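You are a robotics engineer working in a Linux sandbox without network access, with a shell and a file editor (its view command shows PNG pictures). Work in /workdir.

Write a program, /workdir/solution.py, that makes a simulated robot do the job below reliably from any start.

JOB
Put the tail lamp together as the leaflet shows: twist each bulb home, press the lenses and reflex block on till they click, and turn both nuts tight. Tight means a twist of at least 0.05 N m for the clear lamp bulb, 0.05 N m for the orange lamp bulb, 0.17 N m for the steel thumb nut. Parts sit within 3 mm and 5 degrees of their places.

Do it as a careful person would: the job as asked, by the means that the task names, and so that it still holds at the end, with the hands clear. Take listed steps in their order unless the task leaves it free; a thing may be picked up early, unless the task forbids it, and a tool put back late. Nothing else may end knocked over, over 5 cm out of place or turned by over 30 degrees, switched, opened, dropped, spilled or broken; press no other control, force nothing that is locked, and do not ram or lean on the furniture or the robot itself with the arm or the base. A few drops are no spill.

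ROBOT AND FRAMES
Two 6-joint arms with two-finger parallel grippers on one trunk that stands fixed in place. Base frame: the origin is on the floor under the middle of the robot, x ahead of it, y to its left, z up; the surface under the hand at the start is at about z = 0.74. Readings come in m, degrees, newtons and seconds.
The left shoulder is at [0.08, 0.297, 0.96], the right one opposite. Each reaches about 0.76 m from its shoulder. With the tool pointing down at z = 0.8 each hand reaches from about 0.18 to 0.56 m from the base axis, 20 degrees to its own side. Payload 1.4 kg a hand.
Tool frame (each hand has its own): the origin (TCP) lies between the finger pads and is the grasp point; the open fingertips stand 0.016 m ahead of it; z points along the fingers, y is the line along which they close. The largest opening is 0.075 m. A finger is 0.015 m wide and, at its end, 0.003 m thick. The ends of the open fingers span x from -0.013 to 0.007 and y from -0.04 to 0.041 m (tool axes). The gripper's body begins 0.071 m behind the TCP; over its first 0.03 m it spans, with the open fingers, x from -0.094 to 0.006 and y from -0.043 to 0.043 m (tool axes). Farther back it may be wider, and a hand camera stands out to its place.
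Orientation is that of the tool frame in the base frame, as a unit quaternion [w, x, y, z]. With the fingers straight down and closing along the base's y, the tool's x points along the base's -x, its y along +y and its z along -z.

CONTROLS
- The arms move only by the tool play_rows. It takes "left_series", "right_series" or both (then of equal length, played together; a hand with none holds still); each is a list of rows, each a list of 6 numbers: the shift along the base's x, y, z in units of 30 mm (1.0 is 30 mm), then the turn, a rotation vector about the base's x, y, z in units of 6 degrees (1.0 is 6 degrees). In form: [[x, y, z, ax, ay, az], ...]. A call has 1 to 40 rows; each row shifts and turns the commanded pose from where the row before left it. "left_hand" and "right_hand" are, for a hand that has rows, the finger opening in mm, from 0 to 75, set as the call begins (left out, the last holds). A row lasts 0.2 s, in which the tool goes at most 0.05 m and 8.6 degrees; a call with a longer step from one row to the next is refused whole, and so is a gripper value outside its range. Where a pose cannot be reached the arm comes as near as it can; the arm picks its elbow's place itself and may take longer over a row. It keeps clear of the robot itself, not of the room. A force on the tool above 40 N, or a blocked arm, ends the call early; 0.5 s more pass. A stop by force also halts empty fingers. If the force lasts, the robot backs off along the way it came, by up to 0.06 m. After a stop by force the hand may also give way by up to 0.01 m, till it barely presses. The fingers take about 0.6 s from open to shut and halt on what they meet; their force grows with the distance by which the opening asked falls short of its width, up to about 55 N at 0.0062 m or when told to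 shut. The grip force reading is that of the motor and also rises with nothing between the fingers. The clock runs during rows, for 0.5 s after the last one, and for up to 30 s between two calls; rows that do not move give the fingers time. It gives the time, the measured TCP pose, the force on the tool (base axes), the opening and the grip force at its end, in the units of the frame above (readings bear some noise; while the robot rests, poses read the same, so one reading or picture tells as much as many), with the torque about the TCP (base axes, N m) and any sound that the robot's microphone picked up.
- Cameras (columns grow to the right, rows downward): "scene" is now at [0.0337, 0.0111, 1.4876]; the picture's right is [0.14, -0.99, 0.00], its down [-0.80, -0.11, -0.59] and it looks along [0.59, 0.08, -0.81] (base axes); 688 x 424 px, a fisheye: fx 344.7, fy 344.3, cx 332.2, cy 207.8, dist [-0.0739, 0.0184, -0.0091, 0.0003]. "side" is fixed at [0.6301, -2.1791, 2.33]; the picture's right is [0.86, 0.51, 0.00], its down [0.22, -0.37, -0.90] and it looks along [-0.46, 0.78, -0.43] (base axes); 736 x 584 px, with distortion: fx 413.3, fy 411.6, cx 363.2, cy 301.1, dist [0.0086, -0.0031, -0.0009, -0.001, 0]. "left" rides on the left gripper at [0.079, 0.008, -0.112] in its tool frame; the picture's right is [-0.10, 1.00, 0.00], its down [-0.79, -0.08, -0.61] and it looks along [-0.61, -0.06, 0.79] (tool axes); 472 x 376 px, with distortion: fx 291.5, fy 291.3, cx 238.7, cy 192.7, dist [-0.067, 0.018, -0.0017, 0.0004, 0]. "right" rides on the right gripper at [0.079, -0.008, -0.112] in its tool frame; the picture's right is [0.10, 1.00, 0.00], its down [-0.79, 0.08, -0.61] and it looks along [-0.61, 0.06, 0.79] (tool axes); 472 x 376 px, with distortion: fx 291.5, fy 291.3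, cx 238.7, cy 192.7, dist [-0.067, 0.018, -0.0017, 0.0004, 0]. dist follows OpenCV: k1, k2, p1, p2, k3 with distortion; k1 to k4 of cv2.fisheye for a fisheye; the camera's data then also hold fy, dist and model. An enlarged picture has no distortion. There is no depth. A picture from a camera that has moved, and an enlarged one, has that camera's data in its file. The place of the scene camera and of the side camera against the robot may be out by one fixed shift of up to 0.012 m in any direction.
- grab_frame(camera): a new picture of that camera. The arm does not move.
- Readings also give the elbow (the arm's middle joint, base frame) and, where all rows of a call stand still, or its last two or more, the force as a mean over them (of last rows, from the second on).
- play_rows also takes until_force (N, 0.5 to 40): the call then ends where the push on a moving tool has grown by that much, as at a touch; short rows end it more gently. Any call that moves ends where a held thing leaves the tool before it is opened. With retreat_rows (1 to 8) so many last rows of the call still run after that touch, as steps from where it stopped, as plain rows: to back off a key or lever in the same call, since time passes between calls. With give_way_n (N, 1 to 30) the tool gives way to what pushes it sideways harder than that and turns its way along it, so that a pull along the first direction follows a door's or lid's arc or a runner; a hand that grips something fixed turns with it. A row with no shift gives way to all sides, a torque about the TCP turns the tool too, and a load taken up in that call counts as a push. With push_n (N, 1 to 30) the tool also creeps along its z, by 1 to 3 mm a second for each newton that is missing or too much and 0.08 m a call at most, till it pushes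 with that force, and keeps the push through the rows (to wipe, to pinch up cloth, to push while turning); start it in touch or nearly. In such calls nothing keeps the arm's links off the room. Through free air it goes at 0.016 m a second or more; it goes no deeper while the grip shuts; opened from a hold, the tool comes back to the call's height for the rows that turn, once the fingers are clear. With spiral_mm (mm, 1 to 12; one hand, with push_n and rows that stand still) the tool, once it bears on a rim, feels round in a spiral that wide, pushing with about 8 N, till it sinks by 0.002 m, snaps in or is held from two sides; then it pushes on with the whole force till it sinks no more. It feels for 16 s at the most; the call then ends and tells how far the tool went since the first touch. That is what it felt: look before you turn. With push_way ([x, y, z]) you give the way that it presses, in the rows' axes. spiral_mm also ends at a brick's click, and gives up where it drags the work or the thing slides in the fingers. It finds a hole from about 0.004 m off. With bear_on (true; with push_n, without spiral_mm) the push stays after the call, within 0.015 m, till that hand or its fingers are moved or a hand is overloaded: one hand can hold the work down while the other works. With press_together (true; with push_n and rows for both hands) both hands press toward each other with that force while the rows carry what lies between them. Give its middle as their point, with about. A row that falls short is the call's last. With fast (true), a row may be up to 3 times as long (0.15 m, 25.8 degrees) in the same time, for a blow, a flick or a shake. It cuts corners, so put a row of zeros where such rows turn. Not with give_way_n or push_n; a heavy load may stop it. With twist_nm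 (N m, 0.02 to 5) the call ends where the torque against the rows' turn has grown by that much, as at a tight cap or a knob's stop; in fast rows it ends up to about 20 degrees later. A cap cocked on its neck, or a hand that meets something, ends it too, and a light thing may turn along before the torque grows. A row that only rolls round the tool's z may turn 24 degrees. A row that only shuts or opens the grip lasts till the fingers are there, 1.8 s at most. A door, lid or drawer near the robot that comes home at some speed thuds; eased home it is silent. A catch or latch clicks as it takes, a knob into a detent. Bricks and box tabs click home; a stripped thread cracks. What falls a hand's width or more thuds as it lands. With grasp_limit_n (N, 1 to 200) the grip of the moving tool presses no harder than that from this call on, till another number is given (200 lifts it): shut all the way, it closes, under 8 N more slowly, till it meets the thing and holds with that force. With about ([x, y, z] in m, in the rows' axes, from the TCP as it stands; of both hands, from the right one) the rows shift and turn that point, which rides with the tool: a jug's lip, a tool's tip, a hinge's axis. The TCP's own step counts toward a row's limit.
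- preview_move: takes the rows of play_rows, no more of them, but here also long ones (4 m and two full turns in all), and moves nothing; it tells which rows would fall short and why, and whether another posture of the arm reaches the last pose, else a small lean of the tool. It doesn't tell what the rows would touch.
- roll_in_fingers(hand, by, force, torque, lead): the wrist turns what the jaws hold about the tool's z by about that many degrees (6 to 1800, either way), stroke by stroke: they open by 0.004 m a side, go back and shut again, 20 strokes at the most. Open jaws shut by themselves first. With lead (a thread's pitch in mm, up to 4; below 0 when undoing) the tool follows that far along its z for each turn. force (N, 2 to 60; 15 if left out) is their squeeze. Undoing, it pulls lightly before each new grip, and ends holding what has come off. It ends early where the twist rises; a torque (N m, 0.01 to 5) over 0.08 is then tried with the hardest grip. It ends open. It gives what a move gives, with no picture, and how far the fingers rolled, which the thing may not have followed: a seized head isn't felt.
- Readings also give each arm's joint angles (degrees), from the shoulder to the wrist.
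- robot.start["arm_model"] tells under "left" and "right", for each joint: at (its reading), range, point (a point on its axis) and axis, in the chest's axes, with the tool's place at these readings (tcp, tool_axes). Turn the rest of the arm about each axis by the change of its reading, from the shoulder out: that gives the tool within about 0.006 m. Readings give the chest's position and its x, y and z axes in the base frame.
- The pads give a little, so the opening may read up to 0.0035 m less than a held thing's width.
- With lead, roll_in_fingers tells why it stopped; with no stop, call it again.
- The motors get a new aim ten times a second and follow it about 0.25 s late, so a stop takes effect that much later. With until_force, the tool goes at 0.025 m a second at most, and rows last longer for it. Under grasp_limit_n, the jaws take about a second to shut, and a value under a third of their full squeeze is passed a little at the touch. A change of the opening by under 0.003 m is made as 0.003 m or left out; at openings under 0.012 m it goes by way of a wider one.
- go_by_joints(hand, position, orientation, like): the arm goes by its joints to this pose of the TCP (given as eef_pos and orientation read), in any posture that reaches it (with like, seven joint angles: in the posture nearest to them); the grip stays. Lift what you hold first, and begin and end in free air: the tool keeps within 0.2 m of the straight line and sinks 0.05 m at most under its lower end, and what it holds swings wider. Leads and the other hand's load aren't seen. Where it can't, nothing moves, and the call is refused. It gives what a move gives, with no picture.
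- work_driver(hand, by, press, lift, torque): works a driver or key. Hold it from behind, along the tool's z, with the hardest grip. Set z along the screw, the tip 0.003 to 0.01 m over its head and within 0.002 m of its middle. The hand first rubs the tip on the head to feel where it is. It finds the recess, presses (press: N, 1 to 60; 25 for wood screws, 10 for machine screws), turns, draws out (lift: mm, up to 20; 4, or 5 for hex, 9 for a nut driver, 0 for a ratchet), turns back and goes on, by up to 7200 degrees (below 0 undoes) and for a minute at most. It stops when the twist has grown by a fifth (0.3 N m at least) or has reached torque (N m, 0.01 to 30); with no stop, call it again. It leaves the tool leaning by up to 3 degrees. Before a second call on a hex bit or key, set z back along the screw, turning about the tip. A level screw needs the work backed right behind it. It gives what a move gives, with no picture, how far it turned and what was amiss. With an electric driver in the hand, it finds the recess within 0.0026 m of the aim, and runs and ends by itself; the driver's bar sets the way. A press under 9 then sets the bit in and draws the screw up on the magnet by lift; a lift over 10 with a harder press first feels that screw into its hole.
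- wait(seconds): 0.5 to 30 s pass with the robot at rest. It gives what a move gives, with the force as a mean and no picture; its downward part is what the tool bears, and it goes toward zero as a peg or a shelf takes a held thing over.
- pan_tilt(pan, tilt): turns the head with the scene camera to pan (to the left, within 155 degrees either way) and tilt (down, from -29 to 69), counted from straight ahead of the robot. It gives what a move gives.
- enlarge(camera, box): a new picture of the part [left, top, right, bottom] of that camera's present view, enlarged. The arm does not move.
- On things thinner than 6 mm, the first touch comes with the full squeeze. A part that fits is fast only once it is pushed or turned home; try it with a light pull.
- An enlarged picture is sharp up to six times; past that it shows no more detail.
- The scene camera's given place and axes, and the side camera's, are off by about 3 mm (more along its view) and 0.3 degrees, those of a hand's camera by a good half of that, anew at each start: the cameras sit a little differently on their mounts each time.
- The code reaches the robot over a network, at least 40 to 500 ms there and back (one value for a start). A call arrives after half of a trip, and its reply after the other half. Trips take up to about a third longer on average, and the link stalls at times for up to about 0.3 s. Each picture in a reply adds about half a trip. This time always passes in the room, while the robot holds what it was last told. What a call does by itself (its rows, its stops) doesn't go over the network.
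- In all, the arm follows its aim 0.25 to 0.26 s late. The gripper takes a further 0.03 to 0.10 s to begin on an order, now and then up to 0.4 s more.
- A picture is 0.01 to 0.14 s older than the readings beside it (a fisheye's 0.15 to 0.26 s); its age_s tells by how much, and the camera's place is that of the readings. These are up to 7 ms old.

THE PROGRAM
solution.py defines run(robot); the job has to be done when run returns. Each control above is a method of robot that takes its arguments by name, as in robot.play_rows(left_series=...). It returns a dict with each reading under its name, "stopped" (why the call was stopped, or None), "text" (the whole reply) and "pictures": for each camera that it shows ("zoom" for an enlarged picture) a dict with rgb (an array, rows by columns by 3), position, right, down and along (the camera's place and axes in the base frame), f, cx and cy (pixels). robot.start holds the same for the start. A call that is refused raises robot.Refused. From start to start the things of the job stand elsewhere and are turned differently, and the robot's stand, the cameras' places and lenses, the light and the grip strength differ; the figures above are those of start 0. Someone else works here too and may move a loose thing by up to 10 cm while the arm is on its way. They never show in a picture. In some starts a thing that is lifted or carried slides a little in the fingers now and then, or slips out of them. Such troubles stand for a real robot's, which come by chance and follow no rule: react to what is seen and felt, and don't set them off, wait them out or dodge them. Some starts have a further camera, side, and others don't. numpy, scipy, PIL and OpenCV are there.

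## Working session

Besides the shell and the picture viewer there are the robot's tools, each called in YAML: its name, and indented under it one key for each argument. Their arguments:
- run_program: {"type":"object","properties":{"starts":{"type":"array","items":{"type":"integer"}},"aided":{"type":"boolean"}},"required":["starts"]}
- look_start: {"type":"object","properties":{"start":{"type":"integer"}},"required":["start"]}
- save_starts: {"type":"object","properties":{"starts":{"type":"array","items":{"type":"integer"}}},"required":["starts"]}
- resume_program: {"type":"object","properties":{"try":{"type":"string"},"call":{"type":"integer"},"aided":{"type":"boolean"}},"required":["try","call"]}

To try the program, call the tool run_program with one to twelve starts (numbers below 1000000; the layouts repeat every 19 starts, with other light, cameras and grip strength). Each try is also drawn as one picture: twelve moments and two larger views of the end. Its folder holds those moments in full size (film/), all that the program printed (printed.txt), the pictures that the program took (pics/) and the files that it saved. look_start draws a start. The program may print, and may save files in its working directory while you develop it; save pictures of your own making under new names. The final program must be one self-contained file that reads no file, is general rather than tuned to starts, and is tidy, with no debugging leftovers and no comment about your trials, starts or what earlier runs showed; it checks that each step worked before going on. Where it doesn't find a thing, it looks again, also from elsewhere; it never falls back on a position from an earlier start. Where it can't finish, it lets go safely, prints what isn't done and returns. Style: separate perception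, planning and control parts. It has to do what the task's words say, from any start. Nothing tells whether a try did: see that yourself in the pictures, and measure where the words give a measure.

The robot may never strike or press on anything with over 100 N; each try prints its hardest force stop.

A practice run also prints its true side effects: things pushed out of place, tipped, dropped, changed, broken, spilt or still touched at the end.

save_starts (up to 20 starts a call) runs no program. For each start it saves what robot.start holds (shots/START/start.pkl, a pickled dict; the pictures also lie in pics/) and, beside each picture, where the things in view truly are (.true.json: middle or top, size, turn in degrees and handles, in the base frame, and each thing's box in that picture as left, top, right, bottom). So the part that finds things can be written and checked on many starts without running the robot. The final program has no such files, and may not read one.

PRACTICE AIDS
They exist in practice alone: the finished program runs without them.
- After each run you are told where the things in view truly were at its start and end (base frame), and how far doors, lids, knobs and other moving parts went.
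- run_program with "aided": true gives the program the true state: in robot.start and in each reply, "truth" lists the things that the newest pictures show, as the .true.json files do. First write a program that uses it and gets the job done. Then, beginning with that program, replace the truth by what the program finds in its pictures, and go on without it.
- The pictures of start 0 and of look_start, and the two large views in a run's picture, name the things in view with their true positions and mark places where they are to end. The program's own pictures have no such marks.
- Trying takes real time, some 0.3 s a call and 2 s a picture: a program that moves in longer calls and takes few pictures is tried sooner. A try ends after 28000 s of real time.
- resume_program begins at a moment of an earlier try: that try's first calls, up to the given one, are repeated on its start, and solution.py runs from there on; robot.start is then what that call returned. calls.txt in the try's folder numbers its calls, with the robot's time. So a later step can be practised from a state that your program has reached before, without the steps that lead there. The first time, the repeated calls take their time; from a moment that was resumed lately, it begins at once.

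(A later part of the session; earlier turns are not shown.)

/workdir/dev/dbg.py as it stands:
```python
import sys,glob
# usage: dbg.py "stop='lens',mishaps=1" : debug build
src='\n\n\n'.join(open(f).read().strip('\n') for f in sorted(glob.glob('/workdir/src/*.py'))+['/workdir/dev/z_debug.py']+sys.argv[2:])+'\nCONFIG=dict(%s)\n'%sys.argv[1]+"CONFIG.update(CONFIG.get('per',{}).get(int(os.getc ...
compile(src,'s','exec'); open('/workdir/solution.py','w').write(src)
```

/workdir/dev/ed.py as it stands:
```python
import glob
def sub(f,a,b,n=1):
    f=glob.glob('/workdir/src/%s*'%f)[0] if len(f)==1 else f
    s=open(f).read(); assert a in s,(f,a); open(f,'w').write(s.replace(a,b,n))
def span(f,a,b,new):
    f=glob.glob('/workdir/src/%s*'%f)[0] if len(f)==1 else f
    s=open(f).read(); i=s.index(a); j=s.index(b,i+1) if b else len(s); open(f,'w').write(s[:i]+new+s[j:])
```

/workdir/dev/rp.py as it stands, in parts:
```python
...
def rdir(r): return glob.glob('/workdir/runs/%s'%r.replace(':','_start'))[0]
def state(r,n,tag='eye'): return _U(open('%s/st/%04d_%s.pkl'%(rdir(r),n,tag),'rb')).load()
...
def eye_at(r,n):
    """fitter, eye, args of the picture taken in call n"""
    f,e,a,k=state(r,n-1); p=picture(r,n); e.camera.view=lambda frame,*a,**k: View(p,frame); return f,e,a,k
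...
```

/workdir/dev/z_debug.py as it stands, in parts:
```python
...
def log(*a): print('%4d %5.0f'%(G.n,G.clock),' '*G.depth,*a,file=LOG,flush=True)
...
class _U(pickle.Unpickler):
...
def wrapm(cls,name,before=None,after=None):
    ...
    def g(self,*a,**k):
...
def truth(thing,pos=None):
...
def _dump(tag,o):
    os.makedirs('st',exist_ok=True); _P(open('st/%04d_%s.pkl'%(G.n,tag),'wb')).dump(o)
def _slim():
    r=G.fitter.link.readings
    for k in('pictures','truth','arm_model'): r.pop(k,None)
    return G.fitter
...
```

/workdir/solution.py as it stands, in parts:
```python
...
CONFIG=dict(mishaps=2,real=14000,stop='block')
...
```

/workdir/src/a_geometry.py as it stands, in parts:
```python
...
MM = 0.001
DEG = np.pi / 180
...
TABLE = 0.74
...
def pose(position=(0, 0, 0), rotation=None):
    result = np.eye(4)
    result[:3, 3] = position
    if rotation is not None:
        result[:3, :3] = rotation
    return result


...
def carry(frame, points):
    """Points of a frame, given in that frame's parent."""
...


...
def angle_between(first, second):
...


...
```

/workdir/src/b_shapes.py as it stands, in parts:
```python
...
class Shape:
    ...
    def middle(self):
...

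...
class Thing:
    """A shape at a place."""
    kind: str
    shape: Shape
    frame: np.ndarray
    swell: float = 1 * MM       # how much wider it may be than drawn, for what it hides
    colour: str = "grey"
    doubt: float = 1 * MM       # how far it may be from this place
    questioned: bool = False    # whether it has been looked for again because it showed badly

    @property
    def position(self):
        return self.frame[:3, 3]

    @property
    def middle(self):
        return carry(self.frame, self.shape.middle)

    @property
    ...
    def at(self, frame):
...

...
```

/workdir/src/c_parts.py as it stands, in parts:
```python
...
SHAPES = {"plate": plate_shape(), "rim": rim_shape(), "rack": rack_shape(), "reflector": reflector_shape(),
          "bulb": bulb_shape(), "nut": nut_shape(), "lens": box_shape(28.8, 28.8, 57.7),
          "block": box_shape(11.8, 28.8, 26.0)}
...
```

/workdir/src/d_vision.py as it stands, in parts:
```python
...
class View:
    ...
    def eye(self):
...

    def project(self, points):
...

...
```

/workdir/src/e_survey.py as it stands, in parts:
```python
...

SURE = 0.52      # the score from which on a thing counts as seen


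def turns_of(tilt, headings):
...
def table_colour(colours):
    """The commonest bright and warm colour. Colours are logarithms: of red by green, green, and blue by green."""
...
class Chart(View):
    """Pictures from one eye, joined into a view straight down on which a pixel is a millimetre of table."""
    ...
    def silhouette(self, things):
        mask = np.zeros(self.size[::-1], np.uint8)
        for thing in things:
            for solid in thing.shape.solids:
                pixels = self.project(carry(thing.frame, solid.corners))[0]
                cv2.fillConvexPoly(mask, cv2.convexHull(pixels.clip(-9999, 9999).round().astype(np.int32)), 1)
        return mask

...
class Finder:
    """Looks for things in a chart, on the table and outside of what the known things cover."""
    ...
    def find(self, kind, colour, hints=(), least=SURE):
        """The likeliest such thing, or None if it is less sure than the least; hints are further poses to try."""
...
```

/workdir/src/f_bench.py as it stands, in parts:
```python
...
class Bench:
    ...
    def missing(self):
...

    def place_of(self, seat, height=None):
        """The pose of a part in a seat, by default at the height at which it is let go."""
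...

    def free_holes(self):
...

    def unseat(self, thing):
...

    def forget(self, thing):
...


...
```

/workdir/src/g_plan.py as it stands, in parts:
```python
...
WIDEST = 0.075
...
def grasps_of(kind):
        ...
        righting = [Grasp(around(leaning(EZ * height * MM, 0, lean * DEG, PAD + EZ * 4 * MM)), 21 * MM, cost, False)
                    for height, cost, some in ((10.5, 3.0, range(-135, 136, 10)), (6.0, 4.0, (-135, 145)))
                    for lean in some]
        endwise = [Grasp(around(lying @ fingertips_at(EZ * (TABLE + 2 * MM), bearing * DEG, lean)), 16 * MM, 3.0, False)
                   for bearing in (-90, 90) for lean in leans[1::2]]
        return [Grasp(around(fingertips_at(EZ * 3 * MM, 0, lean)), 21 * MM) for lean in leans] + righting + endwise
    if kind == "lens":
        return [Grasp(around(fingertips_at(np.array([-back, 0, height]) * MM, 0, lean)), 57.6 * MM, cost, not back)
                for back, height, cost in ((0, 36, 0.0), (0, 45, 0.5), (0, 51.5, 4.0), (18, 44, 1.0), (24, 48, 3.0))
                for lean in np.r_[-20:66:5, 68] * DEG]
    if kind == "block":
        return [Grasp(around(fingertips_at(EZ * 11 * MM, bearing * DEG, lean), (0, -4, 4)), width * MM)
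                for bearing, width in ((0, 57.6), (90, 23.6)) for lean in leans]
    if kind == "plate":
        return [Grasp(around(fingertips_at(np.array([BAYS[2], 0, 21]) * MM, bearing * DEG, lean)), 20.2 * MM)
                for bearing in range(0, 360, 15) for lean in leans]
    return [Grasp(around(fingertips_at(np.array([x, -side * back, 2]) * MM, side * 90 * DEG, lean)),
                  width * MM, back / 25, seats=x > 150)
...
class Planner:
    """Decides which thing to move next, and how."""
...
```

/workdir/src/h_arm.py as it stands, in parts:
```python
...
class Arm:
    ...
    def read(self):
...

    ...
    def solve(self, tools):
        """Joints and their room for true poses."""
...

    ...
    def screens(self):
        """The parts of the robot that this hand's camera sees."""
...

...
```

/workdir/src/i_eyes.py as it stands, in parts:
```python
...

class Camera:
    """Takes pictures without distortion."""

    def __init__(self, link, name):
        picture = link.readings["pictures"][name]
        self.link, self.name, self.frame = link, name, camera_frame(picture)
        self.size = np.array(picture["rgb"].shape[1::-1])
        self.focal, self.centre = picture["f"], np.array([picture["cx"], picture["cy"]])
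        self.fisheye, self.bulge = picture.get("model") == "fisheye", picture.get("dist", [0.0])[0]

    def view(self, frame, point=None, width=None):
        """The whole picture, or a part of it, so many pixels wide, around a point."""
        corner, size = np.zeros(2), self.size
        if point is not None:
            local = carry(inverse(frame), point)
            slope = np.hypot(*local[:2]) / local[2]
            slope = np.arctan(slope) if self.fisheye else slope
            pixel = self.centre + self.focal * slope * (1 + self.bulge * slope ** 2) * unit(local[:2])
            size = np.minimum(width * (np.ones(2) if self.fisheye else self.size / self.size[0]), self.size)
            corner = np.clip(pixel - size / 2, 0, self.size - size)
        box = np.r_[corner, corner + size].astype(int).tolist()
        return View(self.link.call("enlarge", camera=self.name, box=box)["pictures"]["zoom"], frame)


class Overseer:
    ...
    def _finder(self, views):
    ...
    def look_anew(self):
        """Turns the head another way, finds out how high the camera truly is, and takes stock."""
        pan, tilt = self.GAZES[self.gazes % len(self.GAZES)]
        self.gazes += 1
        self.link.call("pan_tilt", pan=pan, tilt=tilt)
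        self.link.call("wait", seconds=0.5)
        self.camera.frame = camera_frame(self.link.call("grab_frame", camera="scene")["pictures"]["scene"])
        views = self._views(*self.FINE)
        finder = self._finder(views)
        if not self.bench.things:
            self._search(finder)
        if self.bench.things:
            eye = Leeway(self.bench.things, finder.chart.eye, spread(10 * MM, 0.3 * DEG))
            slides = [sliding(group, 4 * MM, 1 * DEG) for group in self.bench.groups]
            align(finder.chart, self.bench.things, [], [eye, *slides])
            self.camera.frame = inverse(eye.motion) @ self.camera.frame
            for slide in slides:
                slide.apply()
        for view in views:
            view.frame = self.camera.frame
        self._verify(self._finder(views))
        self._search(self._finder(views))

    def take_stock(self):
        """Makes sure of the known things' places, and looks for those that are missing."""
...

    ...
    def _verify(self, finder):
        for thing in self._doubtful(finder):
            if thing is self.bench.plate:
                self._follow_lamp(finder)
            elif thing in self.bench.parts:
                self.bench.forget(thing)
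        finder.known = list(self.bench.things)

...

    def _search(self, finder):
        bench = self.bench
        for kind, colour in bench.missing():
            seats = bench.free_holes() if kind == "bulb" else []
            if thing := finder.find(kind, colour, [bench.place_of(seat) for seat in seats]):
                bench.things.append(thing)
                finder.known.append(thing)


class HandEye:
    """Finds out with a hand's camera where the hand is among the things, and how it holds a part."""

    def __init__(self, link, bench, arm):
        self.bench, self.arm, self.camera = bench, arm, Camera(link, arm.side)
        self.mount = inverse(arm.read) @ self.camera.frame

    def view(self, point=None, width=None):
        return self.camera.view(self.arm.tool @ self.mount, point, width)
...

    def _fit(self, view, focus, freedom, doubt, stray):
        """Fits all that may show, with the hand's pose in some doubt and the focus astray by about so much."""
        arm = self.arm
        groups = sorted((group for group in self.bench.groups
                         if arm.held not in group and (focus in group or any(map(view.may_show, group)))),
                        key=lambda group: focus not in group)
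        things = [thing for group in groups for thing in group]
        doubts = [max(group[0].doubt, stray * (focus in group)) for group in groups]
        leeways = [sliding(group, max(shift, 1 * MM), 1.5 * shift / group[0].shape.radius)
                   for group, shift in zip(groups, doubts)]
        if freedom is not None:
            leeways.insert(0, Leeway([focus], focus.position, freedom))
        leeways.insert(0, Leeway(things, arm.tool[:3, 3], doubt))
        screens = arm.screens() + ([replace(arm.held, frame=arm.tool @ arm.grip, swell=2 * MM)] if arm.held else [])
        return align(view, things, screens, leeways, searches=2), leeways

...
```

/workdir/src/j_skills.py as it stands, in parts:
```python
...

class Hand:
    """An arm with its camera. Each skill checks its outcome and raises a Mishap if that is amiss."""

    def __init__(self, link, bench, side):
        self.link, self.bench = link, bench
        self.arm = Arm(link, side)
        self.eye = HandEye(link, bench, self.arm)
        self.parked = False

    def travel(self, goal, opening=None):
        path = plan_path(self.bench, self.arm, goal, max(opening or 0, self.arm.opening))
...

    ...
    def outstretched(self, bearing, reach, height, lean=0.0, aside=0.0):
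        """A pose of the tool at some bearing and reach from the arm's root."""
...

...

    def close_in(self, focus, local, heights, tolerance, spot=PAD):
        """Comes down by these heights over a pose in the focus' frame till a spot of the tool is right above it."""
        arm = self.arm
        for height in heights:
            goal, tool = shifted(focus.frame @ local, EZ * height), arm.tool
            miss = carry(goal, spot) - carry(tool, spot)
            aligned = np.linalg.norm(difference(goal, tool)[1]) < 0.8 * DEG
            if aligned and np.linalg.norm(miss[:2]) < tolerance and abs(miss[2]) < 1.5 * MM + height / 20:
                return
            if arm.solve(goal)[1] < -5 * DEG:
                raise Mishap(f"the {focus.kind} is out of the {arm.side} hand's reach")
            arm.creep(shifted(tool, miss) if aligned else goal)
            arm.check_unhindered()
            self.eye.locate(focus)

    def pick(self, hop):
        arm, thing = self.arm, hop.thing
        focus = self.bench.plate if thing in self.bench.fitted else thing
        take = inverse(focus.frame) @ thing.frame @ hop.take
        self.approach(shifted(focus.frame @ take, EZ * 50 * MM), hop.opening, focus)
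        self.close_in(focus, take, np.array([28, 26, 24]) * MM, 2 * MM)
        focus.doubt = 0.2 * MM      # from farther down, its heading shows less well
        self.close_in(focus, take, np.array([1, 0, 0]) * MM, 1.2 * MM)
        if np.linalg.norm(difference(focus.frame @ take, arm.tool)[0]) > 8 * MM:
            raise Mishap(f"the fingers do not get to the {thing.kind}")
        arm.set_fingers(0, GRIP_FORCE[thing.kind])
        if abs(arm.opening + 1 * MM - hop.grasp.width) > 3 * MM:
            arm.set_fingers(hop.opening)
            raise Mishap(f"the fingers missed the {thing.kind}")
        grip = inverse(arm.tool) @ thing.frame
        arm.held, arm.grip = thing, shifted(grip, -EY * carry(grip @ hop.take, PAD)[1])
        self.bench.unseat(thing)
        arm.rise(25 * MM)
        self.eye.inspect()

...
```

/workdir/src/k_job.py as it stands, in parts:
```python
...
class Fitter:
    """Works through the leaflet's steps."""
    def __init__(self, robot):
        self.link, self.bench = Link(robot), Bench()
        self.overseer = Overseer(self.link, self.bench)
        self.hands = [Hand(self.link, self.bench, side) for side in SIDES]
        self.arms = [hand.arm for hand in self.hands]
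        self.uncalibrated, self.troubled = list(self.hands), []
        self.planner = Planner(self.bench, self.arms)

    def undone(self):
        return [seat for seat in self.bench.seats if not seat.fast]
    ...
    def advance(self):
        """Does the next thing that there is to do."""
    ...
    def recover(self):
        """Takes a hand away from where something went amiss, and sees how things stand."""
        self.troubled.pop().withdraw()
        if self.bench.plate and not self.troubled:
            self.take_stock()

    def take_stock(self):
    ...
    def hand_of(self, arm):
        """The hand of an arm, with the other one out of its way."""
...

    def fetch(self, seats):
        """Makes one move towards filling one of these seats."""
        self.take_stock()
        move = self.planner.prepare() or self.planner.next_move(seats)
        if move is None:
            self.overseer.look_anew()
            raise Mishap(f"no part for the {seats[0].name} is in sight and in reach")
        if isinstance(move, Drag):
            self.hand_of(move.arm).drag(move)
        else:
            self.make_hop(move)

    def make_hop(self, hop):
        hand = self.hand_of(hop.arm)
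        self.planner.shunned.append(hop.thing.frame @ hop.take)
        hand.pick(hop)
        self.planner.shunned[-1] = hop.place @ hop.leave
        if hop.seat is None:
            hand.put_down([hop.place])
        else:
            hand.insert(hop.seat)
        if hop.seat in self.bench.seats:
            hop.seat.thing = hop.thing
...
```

```bash
cd /workdir && python - <<'P'
import glob,re,collections,numpy as np
S=collections.defaultdict(list); N=collections.Counter()
for f in sorted(glob.glob('runs/0[345]*/log.txt')):
    for l in open(f):
        w=l.split()
        if len(w)>5 and w[2]=='PICK': N[w[5]]+=1
        m=re.search(r'inspect (\w+) x\d+ sup (\S+) \[(.*?)\] \[(.*?)\]',l)
        if m and float(m[2])>.6:
            v=np.array(m[3].split(),float)
            if np.linalg.norm(v)>3.5: S[m[1]].append((f[5:-8].replace('_start',':'),round(float(np.linalg.norm(v)))))
print(N)
for k in S: print(k,len(S[k]),sorted(x[1] for x in S[k])[-25:])
print(S['lens'])
P
sed -n '/^class Fit/,/^def align/p' src/d_vision.py; sed -n '/^class View/,/^class Outline/p' src/d_vision.py; grep -n "^def \|^class \|^for \|^wrapm\|^[A-Za-z]*\.[a-z_]* *=" dev/z_debug.py | cut -c1-110 | tail -32; sed -n '/^def run/,$p' dev/z_debug.py
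```

```text
Counter({'bulb': 525, 'reflector': 495, 'lens': 493, 'nut': 244, 'rim': 138, 'block': 125, 'plate': 39})
bulb 3 [4, 4, 4]
reflector 2 [4, 4]
rim 3 [5, 6, 11]
lens 10 [4, 4, 5, 5, 6, 7, 8, 15, 15, 16]
nut 4 [4, 5, 7, 7]
block 2 [4, 4]
[('037:103', 4), ('037:112', 5), ('037:112', 15), ('041:112', 15), ('045:162', 6), ('046:164', 8), ('046:168', 16), ('047:219', 7), ('048:222', 4), ('049:243', 5)]
class Fit:
    information: np.ndarray     # what the picture tells about the motion of the first leeway
    matched: dict               # for each thing, the weight of the edge points found
    expected: dict              # and of those looked for

    def sought(self, things=None):
        return sum(self.expected.get(thing, 0) for thing in things or self.expected)

    def support(self, things=None):
        return sum(self.matched.get(thing, 0) for thing in things or self.expected) / (self.sought(things) + 2)


def coarse_step(outline, leeway):
    """The best of many motions within a leeway."""
    moves, count = leeway.jacobian(outline) @ leeway.root, len(leeway.state)
    some = np.flatnonzero(moves.any(1))
    if len(some) < 8:
        return np.zeros(count)
    some = some[::len(some) // 300 + 1]
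    moves, weights = moves[some].astype(np.float32), outline.weights[some] / outline.weights[some].sum()
    reach = int(np.clip(3 * np.percentile(np.linalg.norm(moves, axis=1), 80) + 3, 5, 70))
    sure = edge_peaks(outline.contrast(reach + 1)[some])[0] ** 2
    sizes, modes = np.linalg.eigh(moves.T @ (moves * weights[:, None]))
    sizes = np.sqrt(np.maximum(sizes, 1e-6))
    random = np.random.default_rng(0)
    best, width, starts = np.zeros((1, count)), 1.3 * sizes.max(), np.arange(len(moves)) * sure.shape[1]
    while True:
        blur = max(width / 4, 1.0)
        kernel = np.exp(-0.5 * (np.arange(-int(3 * blur), int(3 * blur) + 1) / blur) ** 2)
        padded = np.pad(sure, ((0, 0), (len(kernel) // 2,) * 2))
        soft = np.max([padded[:, i:i + sure.shape[1]] * k for i, k in enumerate(kernel)], axis=0)
        soft[:, [0, -1]] = 0
        noise = random.normal(size=(250 * count, count)) * np.minimum(width / sizes, 1.3 if len(best) == 1 else 0.5)
        tries = np.vstack([best, best[random.integers(len(best), size=len(noise))] + noise @ modes.T])
        columns = np.clip(tries.astype(np.float32) @ moves.T + reach + 0.5, 0, 2 * reach).astype(np.int32)
        score = soft.ravel()[columns + starts] @ weights - 0.004 * np.sum(tries ** 2, 1)
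        best = tries[np.argsort(-score)[:25]]
        if width < 2:
            return best[0]
        width /= 2


def align(view, things, screens, leeways, searches=1):
class View:
    """A picture without distortion, and the pose of its camera (axes: right, down, along)."""

    def __init__(self, picture, frame):
        self.rgb, self.frame = picture["rgb"], frame
        self.focal, self.centre = picture["f"], np.array([picture["cx"], picture["cy"]])
        self.size = np.array(self.rgb.shape[1::-1])
        self.smooth = cv2.GaussianBlur(self.rgb.astype(np.float32), (0, 0), 0.7)

    @property
    def eye(self):
        return self.frame[:3, 3]

    def project(self, points):
        local = carry(inverse(self.frame), points)
        depth = np.maximum(local[..., 2], 1e-4)
        return self.centre + self.focal * local[..., :2] / depth[..., None], depth

    def contains(self, pixels, border=3):
        return np.all((pixels > border) & (pixels < self.size - 1 - border), axis=-1)

    def may_show(self, thing):
        pixel, depth = self.project(thing.middle)
        return depth < thing.shape.radius or self.contains(pixel, -1.5 * self.focal * thing.shape.radius / depth)

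    def colours(self, pixels):
        return cv2.remap(self.smooth, pixels.astype(np.float32), None, cv2.INTER_LINEAR,
                         borderMode=cv2.BORDER_REPLICATE)

    def contrast(self, pixels, normals, reach):
        """Edge strength at whole steps from -reach to reach along each normal."""
        lines = pixels[:, None] + np.arange(-reach - 1, reach + 2)[:, None] * normals[:, None]
        along = normals[:, None, ::-1] * [1.3, -1.3]
        colour = (self.colours(lines - along) + self.colours(lines) + self.colours(lines + along)) / 3
        slope = (colour[:, 2:] - colour[:, :-2]) @ OPPONENTS.T / 2
        level = cv2.blur(colour.mean(-1), (15, 1))[:, 1:-1]
        return np.linalg.norm(slope, axis=-1) / (level + 30)


class Outline:
9:Thing.__module__='sol'; _mod.Thing=Thing
10:class _P(pickle.Pickler):
14:class _U(pickle.Unpickler):
16:def wrapm(cls,name,before=None,after=None):
29:def _called(self,r,name,**k):
35:wrapm(Link,'call',None,_called)
36:def truth(thing,pos=None):
47:def align(view,things,screens,leeways,searches=1):
49:def _dump(tag,o):
51:def _slim():
56:def _v(self,frame,point=None,width=None):
58:Camera.view=_v
59:def _loc0(self,*a,**k): FITS.clear(); G.tool=self.arm.tool; G.grip=self.arm.grip; _dump('eye',(_slim(),self
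60:def _loc(self,r,focus,*a,**k):
64:wrapm(HandEye,'locate',_loc0,_loc); CAL=open('cal.txt','w')
65:def _ins(self,r,*a,**k):
68:wrapm(HandEye,'inspect',_loc0,_ins)
69:wrapm(HandEye,'learn_mount',None,lambda s,r:log('mount',s.mount[:3,3]*1e3,'%.2f'%FITS[-1][0].support()))
70:def _lean(T): return round(float(np.arctan2(-T[2,0],-T[2,2])/DEG))
71:wrapm(Hand,'pick',lambda s,h:log('PICK',s.arm.side,h.thing.colour,h.thing.kind,h.thing.middle*1e3,'lean',_l
72:for _n in('insert','put_down','press','twist','calibrate','check_seated','seat_rim','drag','_pass_mouth','_
74:def _ci(s,r,focus,local,heights,tol,spot=PAD,**k):
76:wrapm(Hand,'close_in',None,_ci)
77:wrapm(Hand,'_stroke',None,lambda s,r,*a,**k:log('stroke',r if isinstance(r,Exception) else (r[0],round(r[1]
78:wrapm(Arm,'push',None,lambda s,r,t,spot,f,**k:log('press' if f[-1][2]<-9 else 'push',np.array(f[-1]),turn(-
79:for _n in('take_stock','look_anew'): wrapm(Overseer,_n,lambda s:(setattr(G,'n0',G.n),_dump('scene',_slim())
80:wrapm(Bench,'forget',lambda s,t:log('FORGET',t.colour,t.kind,t.middle*1e3))
81:class _Stop(Exception): pass
82:def _adv(s):
88:def _adv1(s,r):
92:wrapm(Fitter,'advance',_adv,_adv1)
93:def run(robot):
def run(robot):
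    G.robot=robot
    if robot.start.get('clock',1)>0:
        d,n=CONFIG['resume']; G.n=n; G.fitter=_U(open('/workdir/runs/%s/st/%04d_state.pkl'%(d,n),'rb')).load()
    else: G.fitter=Fitter(robot)
    try: G.fitter.work(); G.fitter.leave()
    except _Stop: pass
    except Exception: log(traceback.format_exc()); print('CRASH')
    log('END undone',[x.name for x in G.fitter.undone()],'real %.0f cpu %.0f'%(time.time()-G.t0,time.process_time()))
```

```bash
cd /workdir && python - <<'P'
exec(open('dev/ed.py').read())
sub('b','''    questioned: bool = False    # whether it has been looked for again because it showed badly
''','''    questioned: bool = False    # whether it has been looked for again because it showed badly
    scouted: bool = False       # whether a hand's camera found it here, so that the scene camera need not show it
''')
sub('e','''                pixels = self.project(carry(thing.frame, solid.corners))[0]
''','''                corners = np.minimum(carry(thing.frame, solid.corners), [np.inf, np.inf, self.eye[2] - 10 * MM])
                pixels = self.project(corners)[0]
''')
span('i','''    def _search(self, finder):''','''class HandEye''','\n')
sub('i','''class Camera:''','''def search(bench, finder):
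    """Adds to the bench those missing things that a finder finds, and gives them."""
    found = []
    for kind, colour in bench.missing():
        seats = bench.free_holes() if kind == "bulb" else []
        if thing := finder.find(kind, colour, [bench.place_of(seat) for seat in seats]):
            for things in (bench.things, finder.known, found):
                things.append(thing)
    return found


class Camera:''')
sub('i','self._search(finder)','search(self.bench, finder)',9)
sub('i','self._search(self._finder(views))','search(self.bench, self._finder(views))')
sub('i','elif thing in self.bench.parts:','elif thing in self.bench.parts and not thing.scouted:')
sub('i','''    def _fit(self, view, focus''','''    def look_for_missing(self):
        """Searches the stretch of table that lies before this camera."""
        bench, view = self.bench, self.view()
        chart = Chart([view], view.eye[:2] - 0.42, view.eye[:2] + 0.42)
        for thing in search(bench, Finder(chart, bench.table, bench.leaflet, bench.things + self.arm.screens())):
            thing.doubt, thing.scouted = 5 * MM, True

    def _fit(self, view, focus''')
sub('j','''    def close_in(self''','''    def scout(self, kind):
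        """Looks over the table from one place after another, as long as a thing of some kind is missing."""
        outward = self.arm.mirror * DEG
        for bearing, reach, height, lean, aside in LOOKOUTS:
            if kind in dict(self.bench.missing()):
                self.travel(self.outstretched(bearing * outward, reach, height, lean * DEG, aside * outward), WIDEST)
                self.eye.look_for_missing()

    def close_in(self''')
sub('j','''

class Hand:''','''# Poses from which a hand overlooks its side of the table: bearing, reach, height, lean, and turn aside.
LOOKOUTS = ((20, 0.26, 0.98, 0, 0), (20, 0.40, 0.95, 15, 0), (15, 0.52, 0.93, 30, 0), (8, 0.48, 0.93, 25, -65),
            (-20, 0.52, 0.93, 30, 0), (-35, 0.40, 0.95, 15, 0), (-35, 0.27, 0.98, 0, 0))


class Hand:''')
sub('j','''        self.bench.unseat(thing)
        arm.rise''','''        self.bench.unseat(thing)
        thing.scouted = False
        arm.rise''')
sub('k','''        self.planner = Planner(self.bench, self.arms)
''','''        self.planner = Planner(self.bench, self.arms)
        self.fetches = 0        # moves begun since one last came off
''')
sub('k','''        self.take_stock()
        move = self.planner''','''        self.fetches += 1
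        if self.fetches % 4 == 0:
            self.seek(seats[0].kind)
        self.take_stock()
        move = self.planner''')
sub('k','''            self.make_hop(move)

''','''            self.make_hop(move)
        self.fetches = 0

    def seek(self, kind):
        """Looks for the loose parts of a kind afresh, with the hands' cameras."""
        for part in self.bench.parts:
            if part.kind == kind:
                self.bench.forget(part)
        for arm in self.arms:
            self.hand_of(arm).scout(kind)

''')
sub('g','''                for back, height, cost in ((0, 36, 0.0), (0, 45, 0.5), (0, 51.5, 4.0), (18, 44, 1.0), (24, 48, 3.0))
''','''                for back, height, cost in ((0, 27, 0.0), (0, 36, 0.5), (0, 45, 1.2), (0, 51.5, 4.5),
                                           (18, 44, 1.7), (24, 48, 3.5))
''')
P
sed -n 93,104p src/i_eyes.py; sed -n 1,14p src/j_skills.py; sed -n 20,46p dev/z_debug.py | cut -c1-220; sed -n 49,58p dev/z_debug.py | cut -c1-200
cat > exp/scout.py <<'P'
def _lm0(s): G.before=list(s.bench.things); _dump('eye',(_slim(),s,(),{}))
def run(robot):
    G.robot=robot; f=G.fitter=Fitter(robot)
    try:
        while f.uncalibrated: f.advance()
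        ref=list(f.bench.things); seen=set()
        for arm in f.arms:
            h=f.hand_of(arm); o=arm.mirror*DEG
            for k,(bearing,reach,height,lean,aside) in enumerate(LOOKOUTS):
                f.bench.things=list(ref)
                goal=h.outstretched(bearing*o,reach,height,lean*DEG,aside*o); h.travel(goal,WIDEST)
                f.bench.things=[t for t in ref if t.kind in('plate','rack')]
                _lm0(h.eye); h.eye.look_for_missing(); out=[]
                for t in f.bench.parts:
                    d,m=min(((np.linalg.norm(t.middle-r.middle),r) for r in ref if (r.kind,r.colour)==(t.kind,t.colour)),key=lambda x:x[0])
                    out.append('%s%s:%d%s'%(t.colour[0],t.kind[:3],d*1e3,'L'*int(angle_between(t.frame[:3,2],m.frame[:3,2])>.4)))
                    if d<.02: seen.add(m)
                log('SCOUT',arm.side,k,'room %.0f'%(arm.solve(goal)[1]/DEG),' '.join(out))
        log('SCOUT unseen',[(t.kind,t.middle*1e3) for t in ref if t not in seen and t.kind not in('plate','rack')],'cpu %.0f'%time.process_time())
    except Exception: log(traceback.format_exc()); print('CRASH')
P
python dev/dbg.py "mishaps=5,real=14000" exp/scout.py
```

```text
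                slide.apply()
        for view in views:
            view.frame = self.camera.frame
        self._verify(self._finder(views))
        search(self.bench, self._finder(views))

    def take_stock(self):
        """Makes sure of the known things' places, and looks for those that are missing."""
        if self.bench.missing() or self._doubtful(self._finder(self._views(*self.COARSE))):
            finder = self._finder(self._views(*self.FINE))
            self._verify(finder)
            search(self.bench, finder)
# =============================================================================
# Control: what one hand does, guided by its camera
# =============================================================================

GRIP_FORCE = {"reflector": 45, "bulb": 45, "lens": 45, "block": 45, "nut": 200, "rim": 200, "plate": 200}
TIGHT_LAG = {"bulb": 1.7 * DEG, "nut": 2.8 * DEG}       # the wrist gives by a degree for 0.125 N m
THREAD_LEAD = 1 * MM / (360 * DEG)
DRAG_FORCE = 4.0
MOUTH_TRIES = 1.7 * MM * np.array([0 * EX, 0 * EX, -EX, EX, EY, -EY])
STIR_FORCE = {"reflector": 2.0, "bulb": 1.2, "lens": 2.0, "block": 2.0, "nut": 1.4, "rim": 2.0}
# Poses from which a hand overlooks its side of the table: bearing, reach, height, lean, and turn aside.
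LOOKOUTS = ((20, 0.26, 0.98, 0, 0), (20, 0.40, 0.95, 15, 0), (15, 0.52, 0.93, 30, 0), (8, 0.48, 0.93, 25, -65),
            (-20, 0.52, 0.93, 30, 0), (-35, 0.40, 0.95, 15, 0), (-35, 0.27, 0.98, 0, 0))

        try: r=f(self,*a,**k)
        except Mishap as e:
            if after: after(self,e,*a,**k)
            raise
        finally:
            if before: G.depth-=1
        if after: after(self,r,*a,**k)
        return r
    setattr(cls,name,g)
def _called(self,r,name,**k):
    G.n+=1
    if isinstance(r,Exception): log('REFUSED',r); return
    G.clock=r.get('clock',G.clock)
    if r.get('truth') and name in('enlarge','grab_frame'): G.truth=r['truth']['things'] if isinstance(r['truth'],dict) else r['truth']
    if r.get('stopped') or r.get('heard') or 'out of reach' in r['text']: log('!!',(r.get('stopped') or '')[:70],r.get('heard',''),[l for l in r['text'].split('\n') if 'out of reach' in l])
wrapm(Link,'call',None,_called)
def truth(thing,pos=None):
    if not G.truth: return ''
    pos=thing.middle if pos is None else pos; c=[x for x in G.truth if x['name'].endswith(thing.kind)]; pl=[x for x in G.truth if x['name'].endswith('plate')]
    if not c: return ''
    x=min(c,key=lambda x:np.linalg.norm(np.array(x['centre'])-pos))
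    if np.linalg.norm(np.array(x['centre'])-pos)>.05: return 'T far'
    if pl and thing.kind!='plate':
        P=G.fitter.bench.plate.frame; y=pl[0]['yaw']*DEG; y=heading(P)+wrap(y-heading(P),np.pi)
        return 'T%s tilt %s est%s'%(carry(inverse(pose([*pl[0]['centre'][:2],TABLE],turn(EZ*y))),x['centre'])*1e3,x['tilt'],carry(inverse(P),pos)*1e3)
    return 'T%s yaw %s'%(np.array(x['centre'])*1e3,x['yaw'])
_align=align; FITS=[]
def _dump(tag,o):
    os.makedirs('st',exist_ok=True); _P(open('st/%04d_%s.pkl'%(G.n,tag),'wb')).dump(o)
def _slim():
    r=G.fitter.link.readings
    for k in('pictures','truth','arm_model'): r.pop(k,None)
    return G.fitter
_view=Camera.view
def _v(self,frame,point=None,width=None):
    v=_view(self,frame,point,width); G.last=v; return v
Camera.view=_v
```

run_program:
  starts: [300020,291,277]
  aided: true

```text
start 300020: the program ran to its end; ended at 137 s after 57 calls; force stops 0; side effects: none; picture: runs/055_start300020/film.png
truly, at the start (base frame, m): lamp back plate middle [0.58, -0.018, 0.758], turned -46.0 degrees; lamp reflector middle [0.351, 0.163, 0.751], turned 50.0 degrees; lamp reflector middle [0.186, 0.153, 0.751], turned 134.0 degrees; lamp reflector middle [0.295, 0.253, 0.751], turned -20.0 degrees; lamp reflector middle [0.351, -0.039, 0.751], turned 31.0 degrees; lamp rim middle [0.618, 0.085, 0.746], turned -45.0 degrees; clear lamp bulb middle [0.562, -0.29, 0.75], turned -75.0 degrees; orange lamp bulb middle [0.291, 0.086, 0.751], turned -146.0 degrees; clear lamp bulb middle [0.413, -0.074, 0.751], turned 127.0 degrees; clear lamp bulb middle [0.305, 0.018, 0.751], turned 163.0 degrees; red lens middle [0.791, -0.149, 0.769], turned 13.0 degrees; orange lens middle [0.631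, -0.239, 0.769], turned 152.0 degrees; clear lens middle [0.538, -0.184, 0.769], turned 152.0 degrees; red lens middle [0.743, -0.278, 0.769], turned -120.0 degrees; red reflex block middle [0.72, -0.383, 0.753], turned 46.0 degrees; steel thumb nut middle [0.433, 0.263, 0.748], turned -34.0 degrees
truly, at the end (base frame, m): lamp back plate middle [0.58, -0.018, 0.758], turned -46.0 degrees; lamp reflector middle [0.351, 0.163, 0.751], turned 50.0 degrees; lamp reflector middle [0.186, 0.153, 0.751], turned 134.0 degrees; lamp reflector middle [0.295, 0.253, 0.751], turned -20.0 degrees; lamp reflector middle [0.351, -0.039, 0.751], turned 31.0 degrees; lamp rim middle [0.618, 0.085, 0.746], turned -45.0 degrees; clear lamp bulb middle [0.562, -0.29, 0.75], turned -75.0 degrees; orange lamp bulb middle [0.291, 0.086, 0.751], turned -146.0 degrees; clear lamp bulb middle [0.413, -0.074, 0.751], turned 127.0 degrees; clear lamp bulb middle [0.305, 0.018, 0.751], turned 163.0 degrees; orange lens middle [0.631, -0.239, 0.769], turned 152.0 degrees; clear lens middle [0.538, -0.184, 0.769], turned 152.0 degrees; red lens middle [0.743, -0.278, 0.769], turned -120.0 degrees; red reflex block middle [0.72, -0.383, 0.753], turned 46.0 degrees; steel thumb nut middle [0.433, 0.263, 0.748], turned -34.0 degrees; steel thumb nut middle [0.513, 0.351, 0.748], turned 6.0 degrees

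start 291: the program ran to its end; ended at 127 s after 57 calls; force stops 0; side effects: none; picture: runs/055_start291/film.png
truly, at the start (base frame, m): lamp back plate middle [0.535, -0.05, 0.758], turned -90.0 degrees; lamp reflector middle [0.374, 0.003, 0.751], turned -5.0 degrees; lamp reflector middle [0.467, 0.242, 0.751], turned 72.0 degrees; lamp reflector middle [0.333, 0.129, 0.751], turned 46.0 degrees; lamp reflector middle [0.413, 0.32, 0.751], turned 18.0 degrees; lamp rim middle [0.649, -0.001, 0.746], turned 89.0 degrees; clear lamp bulb middle [0.346, -0.179, 0.751], turned -22.0 degrees; orange lamp bulb middle [0.448, -0.132, 0.751], turned -94.0 degrees; clear lamp bulb middle [0.383, -0.149, 0.751], turned -144.0 degrees; clear lamp bulb middle [0.406, 0.141, 0.751], turned -151.0 degrees; red lens middle [0.413, -0.325, 0.769], turned 18.0 degrees; orange lens middle [0.677, -0.322, 0.769], turned -1.0 degrees; clear lens middle [0.503, -0.285, 0.769], turned 100.0 degrees; red lens middle [0.616, -0.449, 0.769], turned 11.0 degrees; red reflex block middle [0.441, -0.209, 0.753], turned -99.0 degrees; steel thumb nut middle [0.385, 0.39, 0.748], turned -72.0 degrees
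truly, at the end (base frame, m): lamp back plate middle [0.535, -0.05, 0.758], turned -90.0 degrees; lamp reflector middle [0.374, 0.003, 0.751], turned -5.0 degrees; lamp reflector middle [0.467, 0.242, 0.751], turned 72.0 degrees; lamp reflector middle [0.333, 0.129, 0.751], turned 46.0 degrees; lamp reflector middle [0.413, 0.32, 0.751], turned 18.0 degrees; lamp rim middle [0.649, -0.001, 0.746], turned 89.0 degrees; clear lamp bulb middle [0.346, -0.179, 0.751], turned -22.0 degrees; orange lamp bulb middle [0.448, -0.132, 0.751], turned -94.0 degrees; clear lamp bulb middle [0.383, -0.149, 0.751], turned -144.0 degrees; clear lamp bulb middle [0.406, 0.141, 0.751], turned -151.0 degrees; red lens middle [0.413, -0.325, 0.769], turned 18.0 degrees; orange lens middle [0.677, -0.322, 0.769], turned -1.0 degrees; clear lens middle [0.503, -0.285, 0.769], turned 100.0 degrees; red reflex block middle [0.441, -0.209, 0.753], turned -99.0 degrees; steel thumb nut middle [0.385, 0.39, 0.748], turned -72.0 degrees; steel thumb nut middle [0.738, 0.257, 0.748], turned 77.0 degrees

start 277: the program ran to its end; ended at 125 s after 58 calls; force stops 0; side effects: none; picture: runs/055_start277/film.png
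truly, at the start (base frame, m): lamp back plate middle [0.445, -0.256, 0.758], turned -89.0 degrees; lamp reflector middle [0.456, 0.119, 0.751], turned -81.0 degrees; lamp reflector middle [0.272, 0.04, 0.751], turned 76.0 degrees; lamp reflector middle [0.475, 0.013, 0.751], turned 90.0 degrees; lamp reflector middle [0.562, 0.048, 0.751], turned 171.0 degrees; lamp rim middle [0.558, -0.282, 0.746], turned -86.0 degrees; clear lamp bulb middle [0.383, -0.023, 0.751], turned -99.0 degrees; orange lamp bulb middle [0.342, -0.393, 0.751], turned -170.0 degrees; clear lamp bulb middle [0.544, -0.056, 0.751], turned -14.0 degrees; clear lamp bulb middle [0.291, -0.142, 0.751], turned -161.0 degrees; red lens middle [0.346, -0.465, 0.769], turned 5.0 degrees; orange lens middle [0.677, -0.422, 0.769], turned 105.0 degrees; clear lens middle [0.366, -0.613, 0.769], turned 38.0 degrees; red lens middle [0.265, -0.359, 0.769], turned 6.0 degrees; red reflex block middle [0.526, -0.579, 0.753], turned -31.0 degrees; steel thumb nut middle [0.353, 0.169, 0.748], turned -12.0 degrees
truly, at the end (base frame, m): lamp back plate middle [0.445, -0.256, 0.758], turned -89.0 degrees; lamp reflector middle [0.456, 0.119, 0.751], turned -81.0 degrees; lamp reflector middle [0.272, 0.04, 0.751], turned 76.0 degrees; lamp reflector middle [0.475, 0.013, 0.751], turned 90.0 degrees; lamp reflector middle [0.562, 0.048, 0.751], turned 171.0 degrees; lamp rim middle [0.558, -0.282, 0.746], turned -86.0 degrees; clear lamp bulb middle [0.383, -0.023, 0.751], turned -99.0 degrees; orange lamp bulb middle [0.342, -0.393, 0.751], turned -170.0 degrees; clear lamp bulb middle [0.544, -0.056, 0.751], turned -14.0 degrees; clear lamp bulb middle [0.291, -0.142, 0.751], turned -161.0 degrees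; red lens middle [0.346, -0.465, 0.769], turned 5.0 degrees; clear lens middle [0.366, -0.613, 0.769], turned 38.0 degrees; red lens middle [0.265, -0.359, 0.769], turned 6.0 degrees; steel thumb nut middle [0.353, 0.169, 0.748], turned -12.0 degrees; steel thumb nut middle [0.369, 0.12, 0.748], turned -107.0 degrees
```

```bash
cd /workdir && grep -h -A12 "Traceback" runs/054*/log.txt | head -20; grep -h "SCOUT" runs/054*/log.txt | cut -c1-200
```

```text
grep: runs/054*/log.txt: No such file or directory
grep: runs/054*/log.txt: No such file or directory
```

```bash
cd /workdir; ls runs | tail -5; grep -h -A12 "Traceback" runs/055*/log.txt | head -20; grep -h "SCOUT" runs/055*/log.txt | cut -c1-200 | sed 's/SCOUT//; s/  */ /g'
```

```text
052_start500003
053_start291
055_start277
055_start291
055_start300020
 31 59 left 0 room 14 gref:15 gnut:12 gnut:17L
 33 63 left 1 room 24 
 35 66 left 2 room 17 
 37 70 left 3 room 11 gref:14 gnut:12
 39 75 left 4 room 18 cbul:10 gnut:197L gnut:384L
 41 80 left 5 room 25 gref:3 gref:2 gref:5 cbul:3 cbul:6 gnut:262
 43 84 left 6 room 14 gref:3 gref:2 gref:3 gref:4 cbul:3 cbul:9 gnut:238 gnut:303L
 46 98 right 0 room 9 grim:2 rlen:1 rlen:2 clen:1
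 48 102 right 1 room 23 grim:1 rlen:222 olen:1 gnut:763
 50 106 right 2 room 15 olen:0
 52 111 right 3 room 9 grim:32 olen:2
 54 116 right 4 room 15 gref:1
 56 121 right 5 room 23 gref:5 gref:4 gref:5 cbul:5 gnut:5 gnut:6
 58 125 right 6 room 9 gref:4 gref:6 gref:5 gref:5 cbul:5 cbul:5
 58 125 unseen [('block', array([ 531.3, -579.8, 753. ])), ('bulb', array([ 346.9, -396.1, 751.3]))] cpu 25
 30 58 left 0 room 9 gref:7 gref:4 cbul:10 gnut:253
 32 62 left 1 room 23 gnut:7 gnut:173
 34 66 left 2 room 15 gnut:4 gnut:294L
 36 70 left 3 room 9 gref:2 gnut:6
 38 76 left 4 room 15 grim:3 gnut:5
 40 80 left 5 room 23 grim:3 rblo:3 gref:1 obul:1 cbul:3 gnut:531 gnut:540L
 42 85 left 6 room 8 clen:310 gref:2 gref:1 obul:4 cbul:0 gnut:306 gnut:283
 45 99 right 0 room 10 rlen:7 rlen:7 rblo:9 obul:10 cbul:10 cbul:8
 47 104 right 1 room 24 rlen:5 olen:9 clen:6 gnut:455L
 49 108 right 2 room 16 rlen:4 olen:7
 51 113 right 3 room 10 rlen:102 olen:6 clen:6 cbul:9
 53 119 right 4 room 16 grim:3
 55 123 right 5 room 23 grim:2 gref:2 gref:1 gref:3 obul:1 cbul:1
 57 127 right 6 room 9 rlen:139 rlen:1 clen:1 gref:1 cbul:2 cbul:0 gnut:302L
 57 127 unseen [('nut', array([390.6, 387.9, 748. ]))] cpu 29
 30 64 left 0 room 14 grim:5 gref:4 gref:4 gnut:4 gnut:6
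 32 68 left 1 room 25 gnut:5 gnut:284
 34 72 left 2 room 17 gnut:178L gnut:281L
 36 77 left 3 room 12 grim:7 gnut:6 gnut:132L
 38 83 left 4 room 18 grim:0
 40 89 left 5 room 25 grim:3 olen:10 clen:4 gref:2 cbul:3 gnut:286L gnut:456L
 42 93 left 6 room 14 gref:2 cbul:3 cbul:1 gnut:2 gnut:327
 45 108 right 0 room 16 clen:8
 47 112 right 1 room 26 rlen:17 olen:14 cbul:13
 49 117 right 2 room 19 rlen:15 rlen:50 rblo:11
 51 122 right 3 room 13 rlen:10 rlen:14 olen:10 rblo:7 clen:10 cbul:12 gnut:563 gnut:440L
 53 128 right 4 room 19 grim:4 rlen:4 rlen:12 olen:2
 55 132 right 5 room 26 clen:2 gref:4 obul:4 cbul:3 gnut:299L
 57 137 right 6 room 15 olen:47 gref:3 obul:5 cbul:4 cbul:1 cbul:4 gnut:247L
 57 137 unseen [('reflector', array([184.3, 149.6, 751.3]))] cpu 28
```

```bash
cd /workdir && cat > dev/sc.py <<'P'
exec(open('/workdir/dev/rp.py').read())
import collections
def one(r):
    ns=[int(l.split()[0]) for l in open(rdir(r)+'/log.txt') if 'SCOUT' in l and 'unseen' not in l]
    last=sorted(glob.glob(rdir(r)+'/st/*_eye.pkl')); n0=max(int(os.path.basename(x)[:4]) for x in last if int(os.path.basename(x)[:4])<ns[0]-1)
    ref=state(r,n0)[0].bench.things; out=[]
    for n in ns:
        for kind in ('reflector','bulb','lens','block','rim','nut'):
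            f,e,a,k=eye_at(r,n); f.bench.things=[t.at(t.frame.copy()) for t in ref if t.kind!=kind]
            sc={}; oc=Finder.confirm
            def c(s,g): sc[g[0]]=v=oc(s,g); return v
            Finder.confirm=c; e.look_for_missing(); Finder.confirm=oc
            for t in f.bench.things:
                if t.kind==kind:
                    d,i=min((np.linalg.norm(t.middle-x.middle),i) for i,x in enumerate(ref) if (x.kind,x.colour)==(t.kind,t.colour))
                    out.append((kind,d<.021 and angle_between(t.frame[:3,2],ref[i].frame[:3,2])<.4,round(100*sc[t]),r,n,i,np.round(t.middle[:2],2).tolist(),round(d*1e3)))
    return out,sum(t.kind not in('plate','rack') for t in ref)
from multiprocessing import Pool
res=Pool(2).map(one,['055:277','055:291','055:300020'],1); R=[x for o,_ in res for x in o]
for kind in ('reflector','bulb','lens','block','rim','nut'):
    print(kind,'real',sorted(x[2] for x in R if x[0]==kind and x[1]),'false',sorted(x[2] for x in R if x[0]==kind and not x[1]))
print('seen',len({(x[3],x[5]) for x in R if x[1] and x[2]>75}),'of',sum(n for _,n in res)); print([x for x in R if not x[1] and x[2]>72])
P
time python dev/sc.py
```

```text
reflector real [55, 60, 63, 67, 67, 69, 72, 78, 79, 79, 80, 81, 81, 81, 82, 83, 84, 84, 85, 85, 86, 86, 86, 87, 87, 87, 88, 88, 89, 89, 89, 91, 93, 94] false []
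bulb real [53, 54, 60, 69, 72, 74, 75, 77, 77, 78, 78, 79, 79, 80, 82, 82, 83, 84, 84, 85, 85, 86, 87, 90, 92, 92, 92, 93, 94, 94, 95, 96, 96] false []
lens real [54, 54, 64, 68, 72, 73, 75, 76, 77, 81, 84, 87, 88, 88, 89, 89, 90, 90, 90, 92, 93, 93, 93, 93, 94, 95, 95, 95, 95, 96, 97, 97] false [52, 70]
block real [90, 91, 92, 92, 93, 96, 97] false []
rim real [54, 58, 70, 79, 83, 91, 93, 94, 94, 98, 98] false [73]
nut real [60, 64, 71, 72, 73, 77, 77, 78, 80, 83, 84, 85, 86, 95] false [53, 60, 63, 63, 64, 64, 64, 64, 65, 69, 69, 75, 75]
seen 43 of 48
[('nut', np.False_, 75, '055:277', 39, 16, [0.53, -0.04], 223), ('rim', np.False_, 73, '055:277', 52, 1, [0.56, -0.25], 33), ('nut', np.False_, 75, '055:291', 32, 17, [0.73, 0.55], 296)]
real	0m48.428s
user	1m11.777s
sys	0m2.570s
```

```bash
cd /workdir && python - <<'P'
exec(open('dev/ed.py').read())
sub('e','''SURE = 0.52      # the score from which on a thing counts as seen
''','''SURE = 0.52         # the score from which on a thing counts as seen
SURE_NEAR = 0.77    # the same from close by, where shadows and specks have edges, too
''')
sub('i','def search(bench, finder):','def search(bench, finder, least=SURE):')
sub('i','for seat in seats]):','for seat in seats], least):')
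sub('i','''        for thing in search(bench, Finder(chart, bench.table, bench.leaflet, bench.things + self.arm.screens())):
            thing.doubt, thing.scouted = 5 * MM, True''','''        finder = Finder(chart, bench.table, bench.leaflet, bench.things + self.arm.screens())
        for thing in search(bench, finder, SURE_NEAR):
            thing.doubt, thing.scouted = 6 * MM, True''')
P
python - <<'P'
exec(open('/workdir/dev/lib.py').read())
for d in sorted(glob.glob('/workdir/shots/[36]00*')):
    o=[]
    for c in('scene','left','right'):
        rgb=cv2.imread(d+'/pics/000_%s.png'%c)[...,::-1].astype(np.float32); logs=np.log(cv2.GaussianBlur(rgb,(0,0),1.2)+6)
        r,l,b=table_colour((logs-logs[...,1:2]*[1,0,1]).reshape(-1,3)); o.append('%.2f %.2f %d'%(r,b,np.exp(l)))
    print(d[-6:],int(d[-6:])%19,' | '.join(o))
P
cat > exp/blind.py <<'P'
_find=Finder.find
def _f(self,kind,colour,hints=(),least=SURE):
    if least==SURE and kind in CONFIG.get('blind',()) and not getattr(G,'sought_'+kind,0):
        if CONFIG.get('phantom') and not any(t.kind==kind for t in self.known):
            t=Thing(kind,SHAPES[kind],pose((*CONFIG['phantom'],TABLE)),colour=colour); return t
        return None
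    return _find(self,kind,colour,hints,least)
Finder.find=_f
_conf=Finder.confirm
Finder.confirm=lambda s,g: 0.0 if g[0].scouted and 'blind' in CONFIG else _conf(s,g)
def _sk(s,r,kind):
    setattr(G,'sought_'+kind,1); log('SEEK',kind,[(t.kind,t.middle*1e3,truth(t)) for t in s.bench.parts if t.scouted])
wrapm(Fitter,'seek',None,_sk)
P
python dev/dbg.py "mishaps=16,real=14000,per={600001:dict(blind=('nut',)),600002:dict(blind=('nut',),phantom=(0.55,0.47)),600004:dict(blind=('block',))}" exp/blind.py
```

```text
300020 10 0.18 -0.27 168 | 0.07 -0.21 184 | 0.01 -0.06 139
600000 18 0.06 -0.21 194 | 0.05 -0.21 150 | 0.09 -0.23 159
600001 0 0.06 -0.22 189 | 0.11 -0.24 155 | 0.10 -0.25 233
600002 1 0.07 -0.21 152 | 0.10 -0.26 184 | 0.05 -0.20 170
600003 2 0.07 -0.22 174 | 0.07 -0.23 132 | 0.07 -0.21 173
600004 3 0.05 -0.22 172 | 0.07 -0.23 182 | 0.07 -0.22 173
600005 4 0.06 -0.17 199 | 0.07 -0.20 170 | 0.10 -0.21 175
600006 5 0.07 -0.23 149 | -0.02 -0.18 193 | 0.05 -0.24 159
600007 6 0.11 -0.24 182 | 0.08 -0.24 190 | 0.11 -0.23 185
600008 7 0.08 -0.21 189 | 0.09 -0.22 162 | 0.08 -0.23 144
600009 8 0.10 -0.24 161 | 0.08 -0.23 188 | 0.08 -0.23 181
600010 9 0.08 -0.18 176 | 0.08 -0.19 178 | 0.05 -0.20 179
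600011 10 0.08 -0.25 183 | 0.10 -0.24 156 | -0.03 -0.03 142
600012 11 0.04 -0.20 188 | 0.06 -0.19 168 | 0.04 -0.19 185
600013 12 0.07 -0.19 193 | 0.06 -0.17 182 | 0.05 -0.19 161
600014 13 0.03 -0.17 166 | 0.03 -0.16 154 | 0.01 -0.16 185
600015 14 0.08 -0.18 194 | 0.10 -0.23 163 | 0.08 -0.21 171
600016 15 0.07 -0.21 193 | 0.04 -0.20 171 | 0.07 -0.22 146
600017 16 0.05 -0.22 191 | 0.10 -0.24 189 | 0.04 -0.20 174
600018 17 0.03 -0.17 161 | 0.04 -0.17 159 | 0.05 -0.17 170
```

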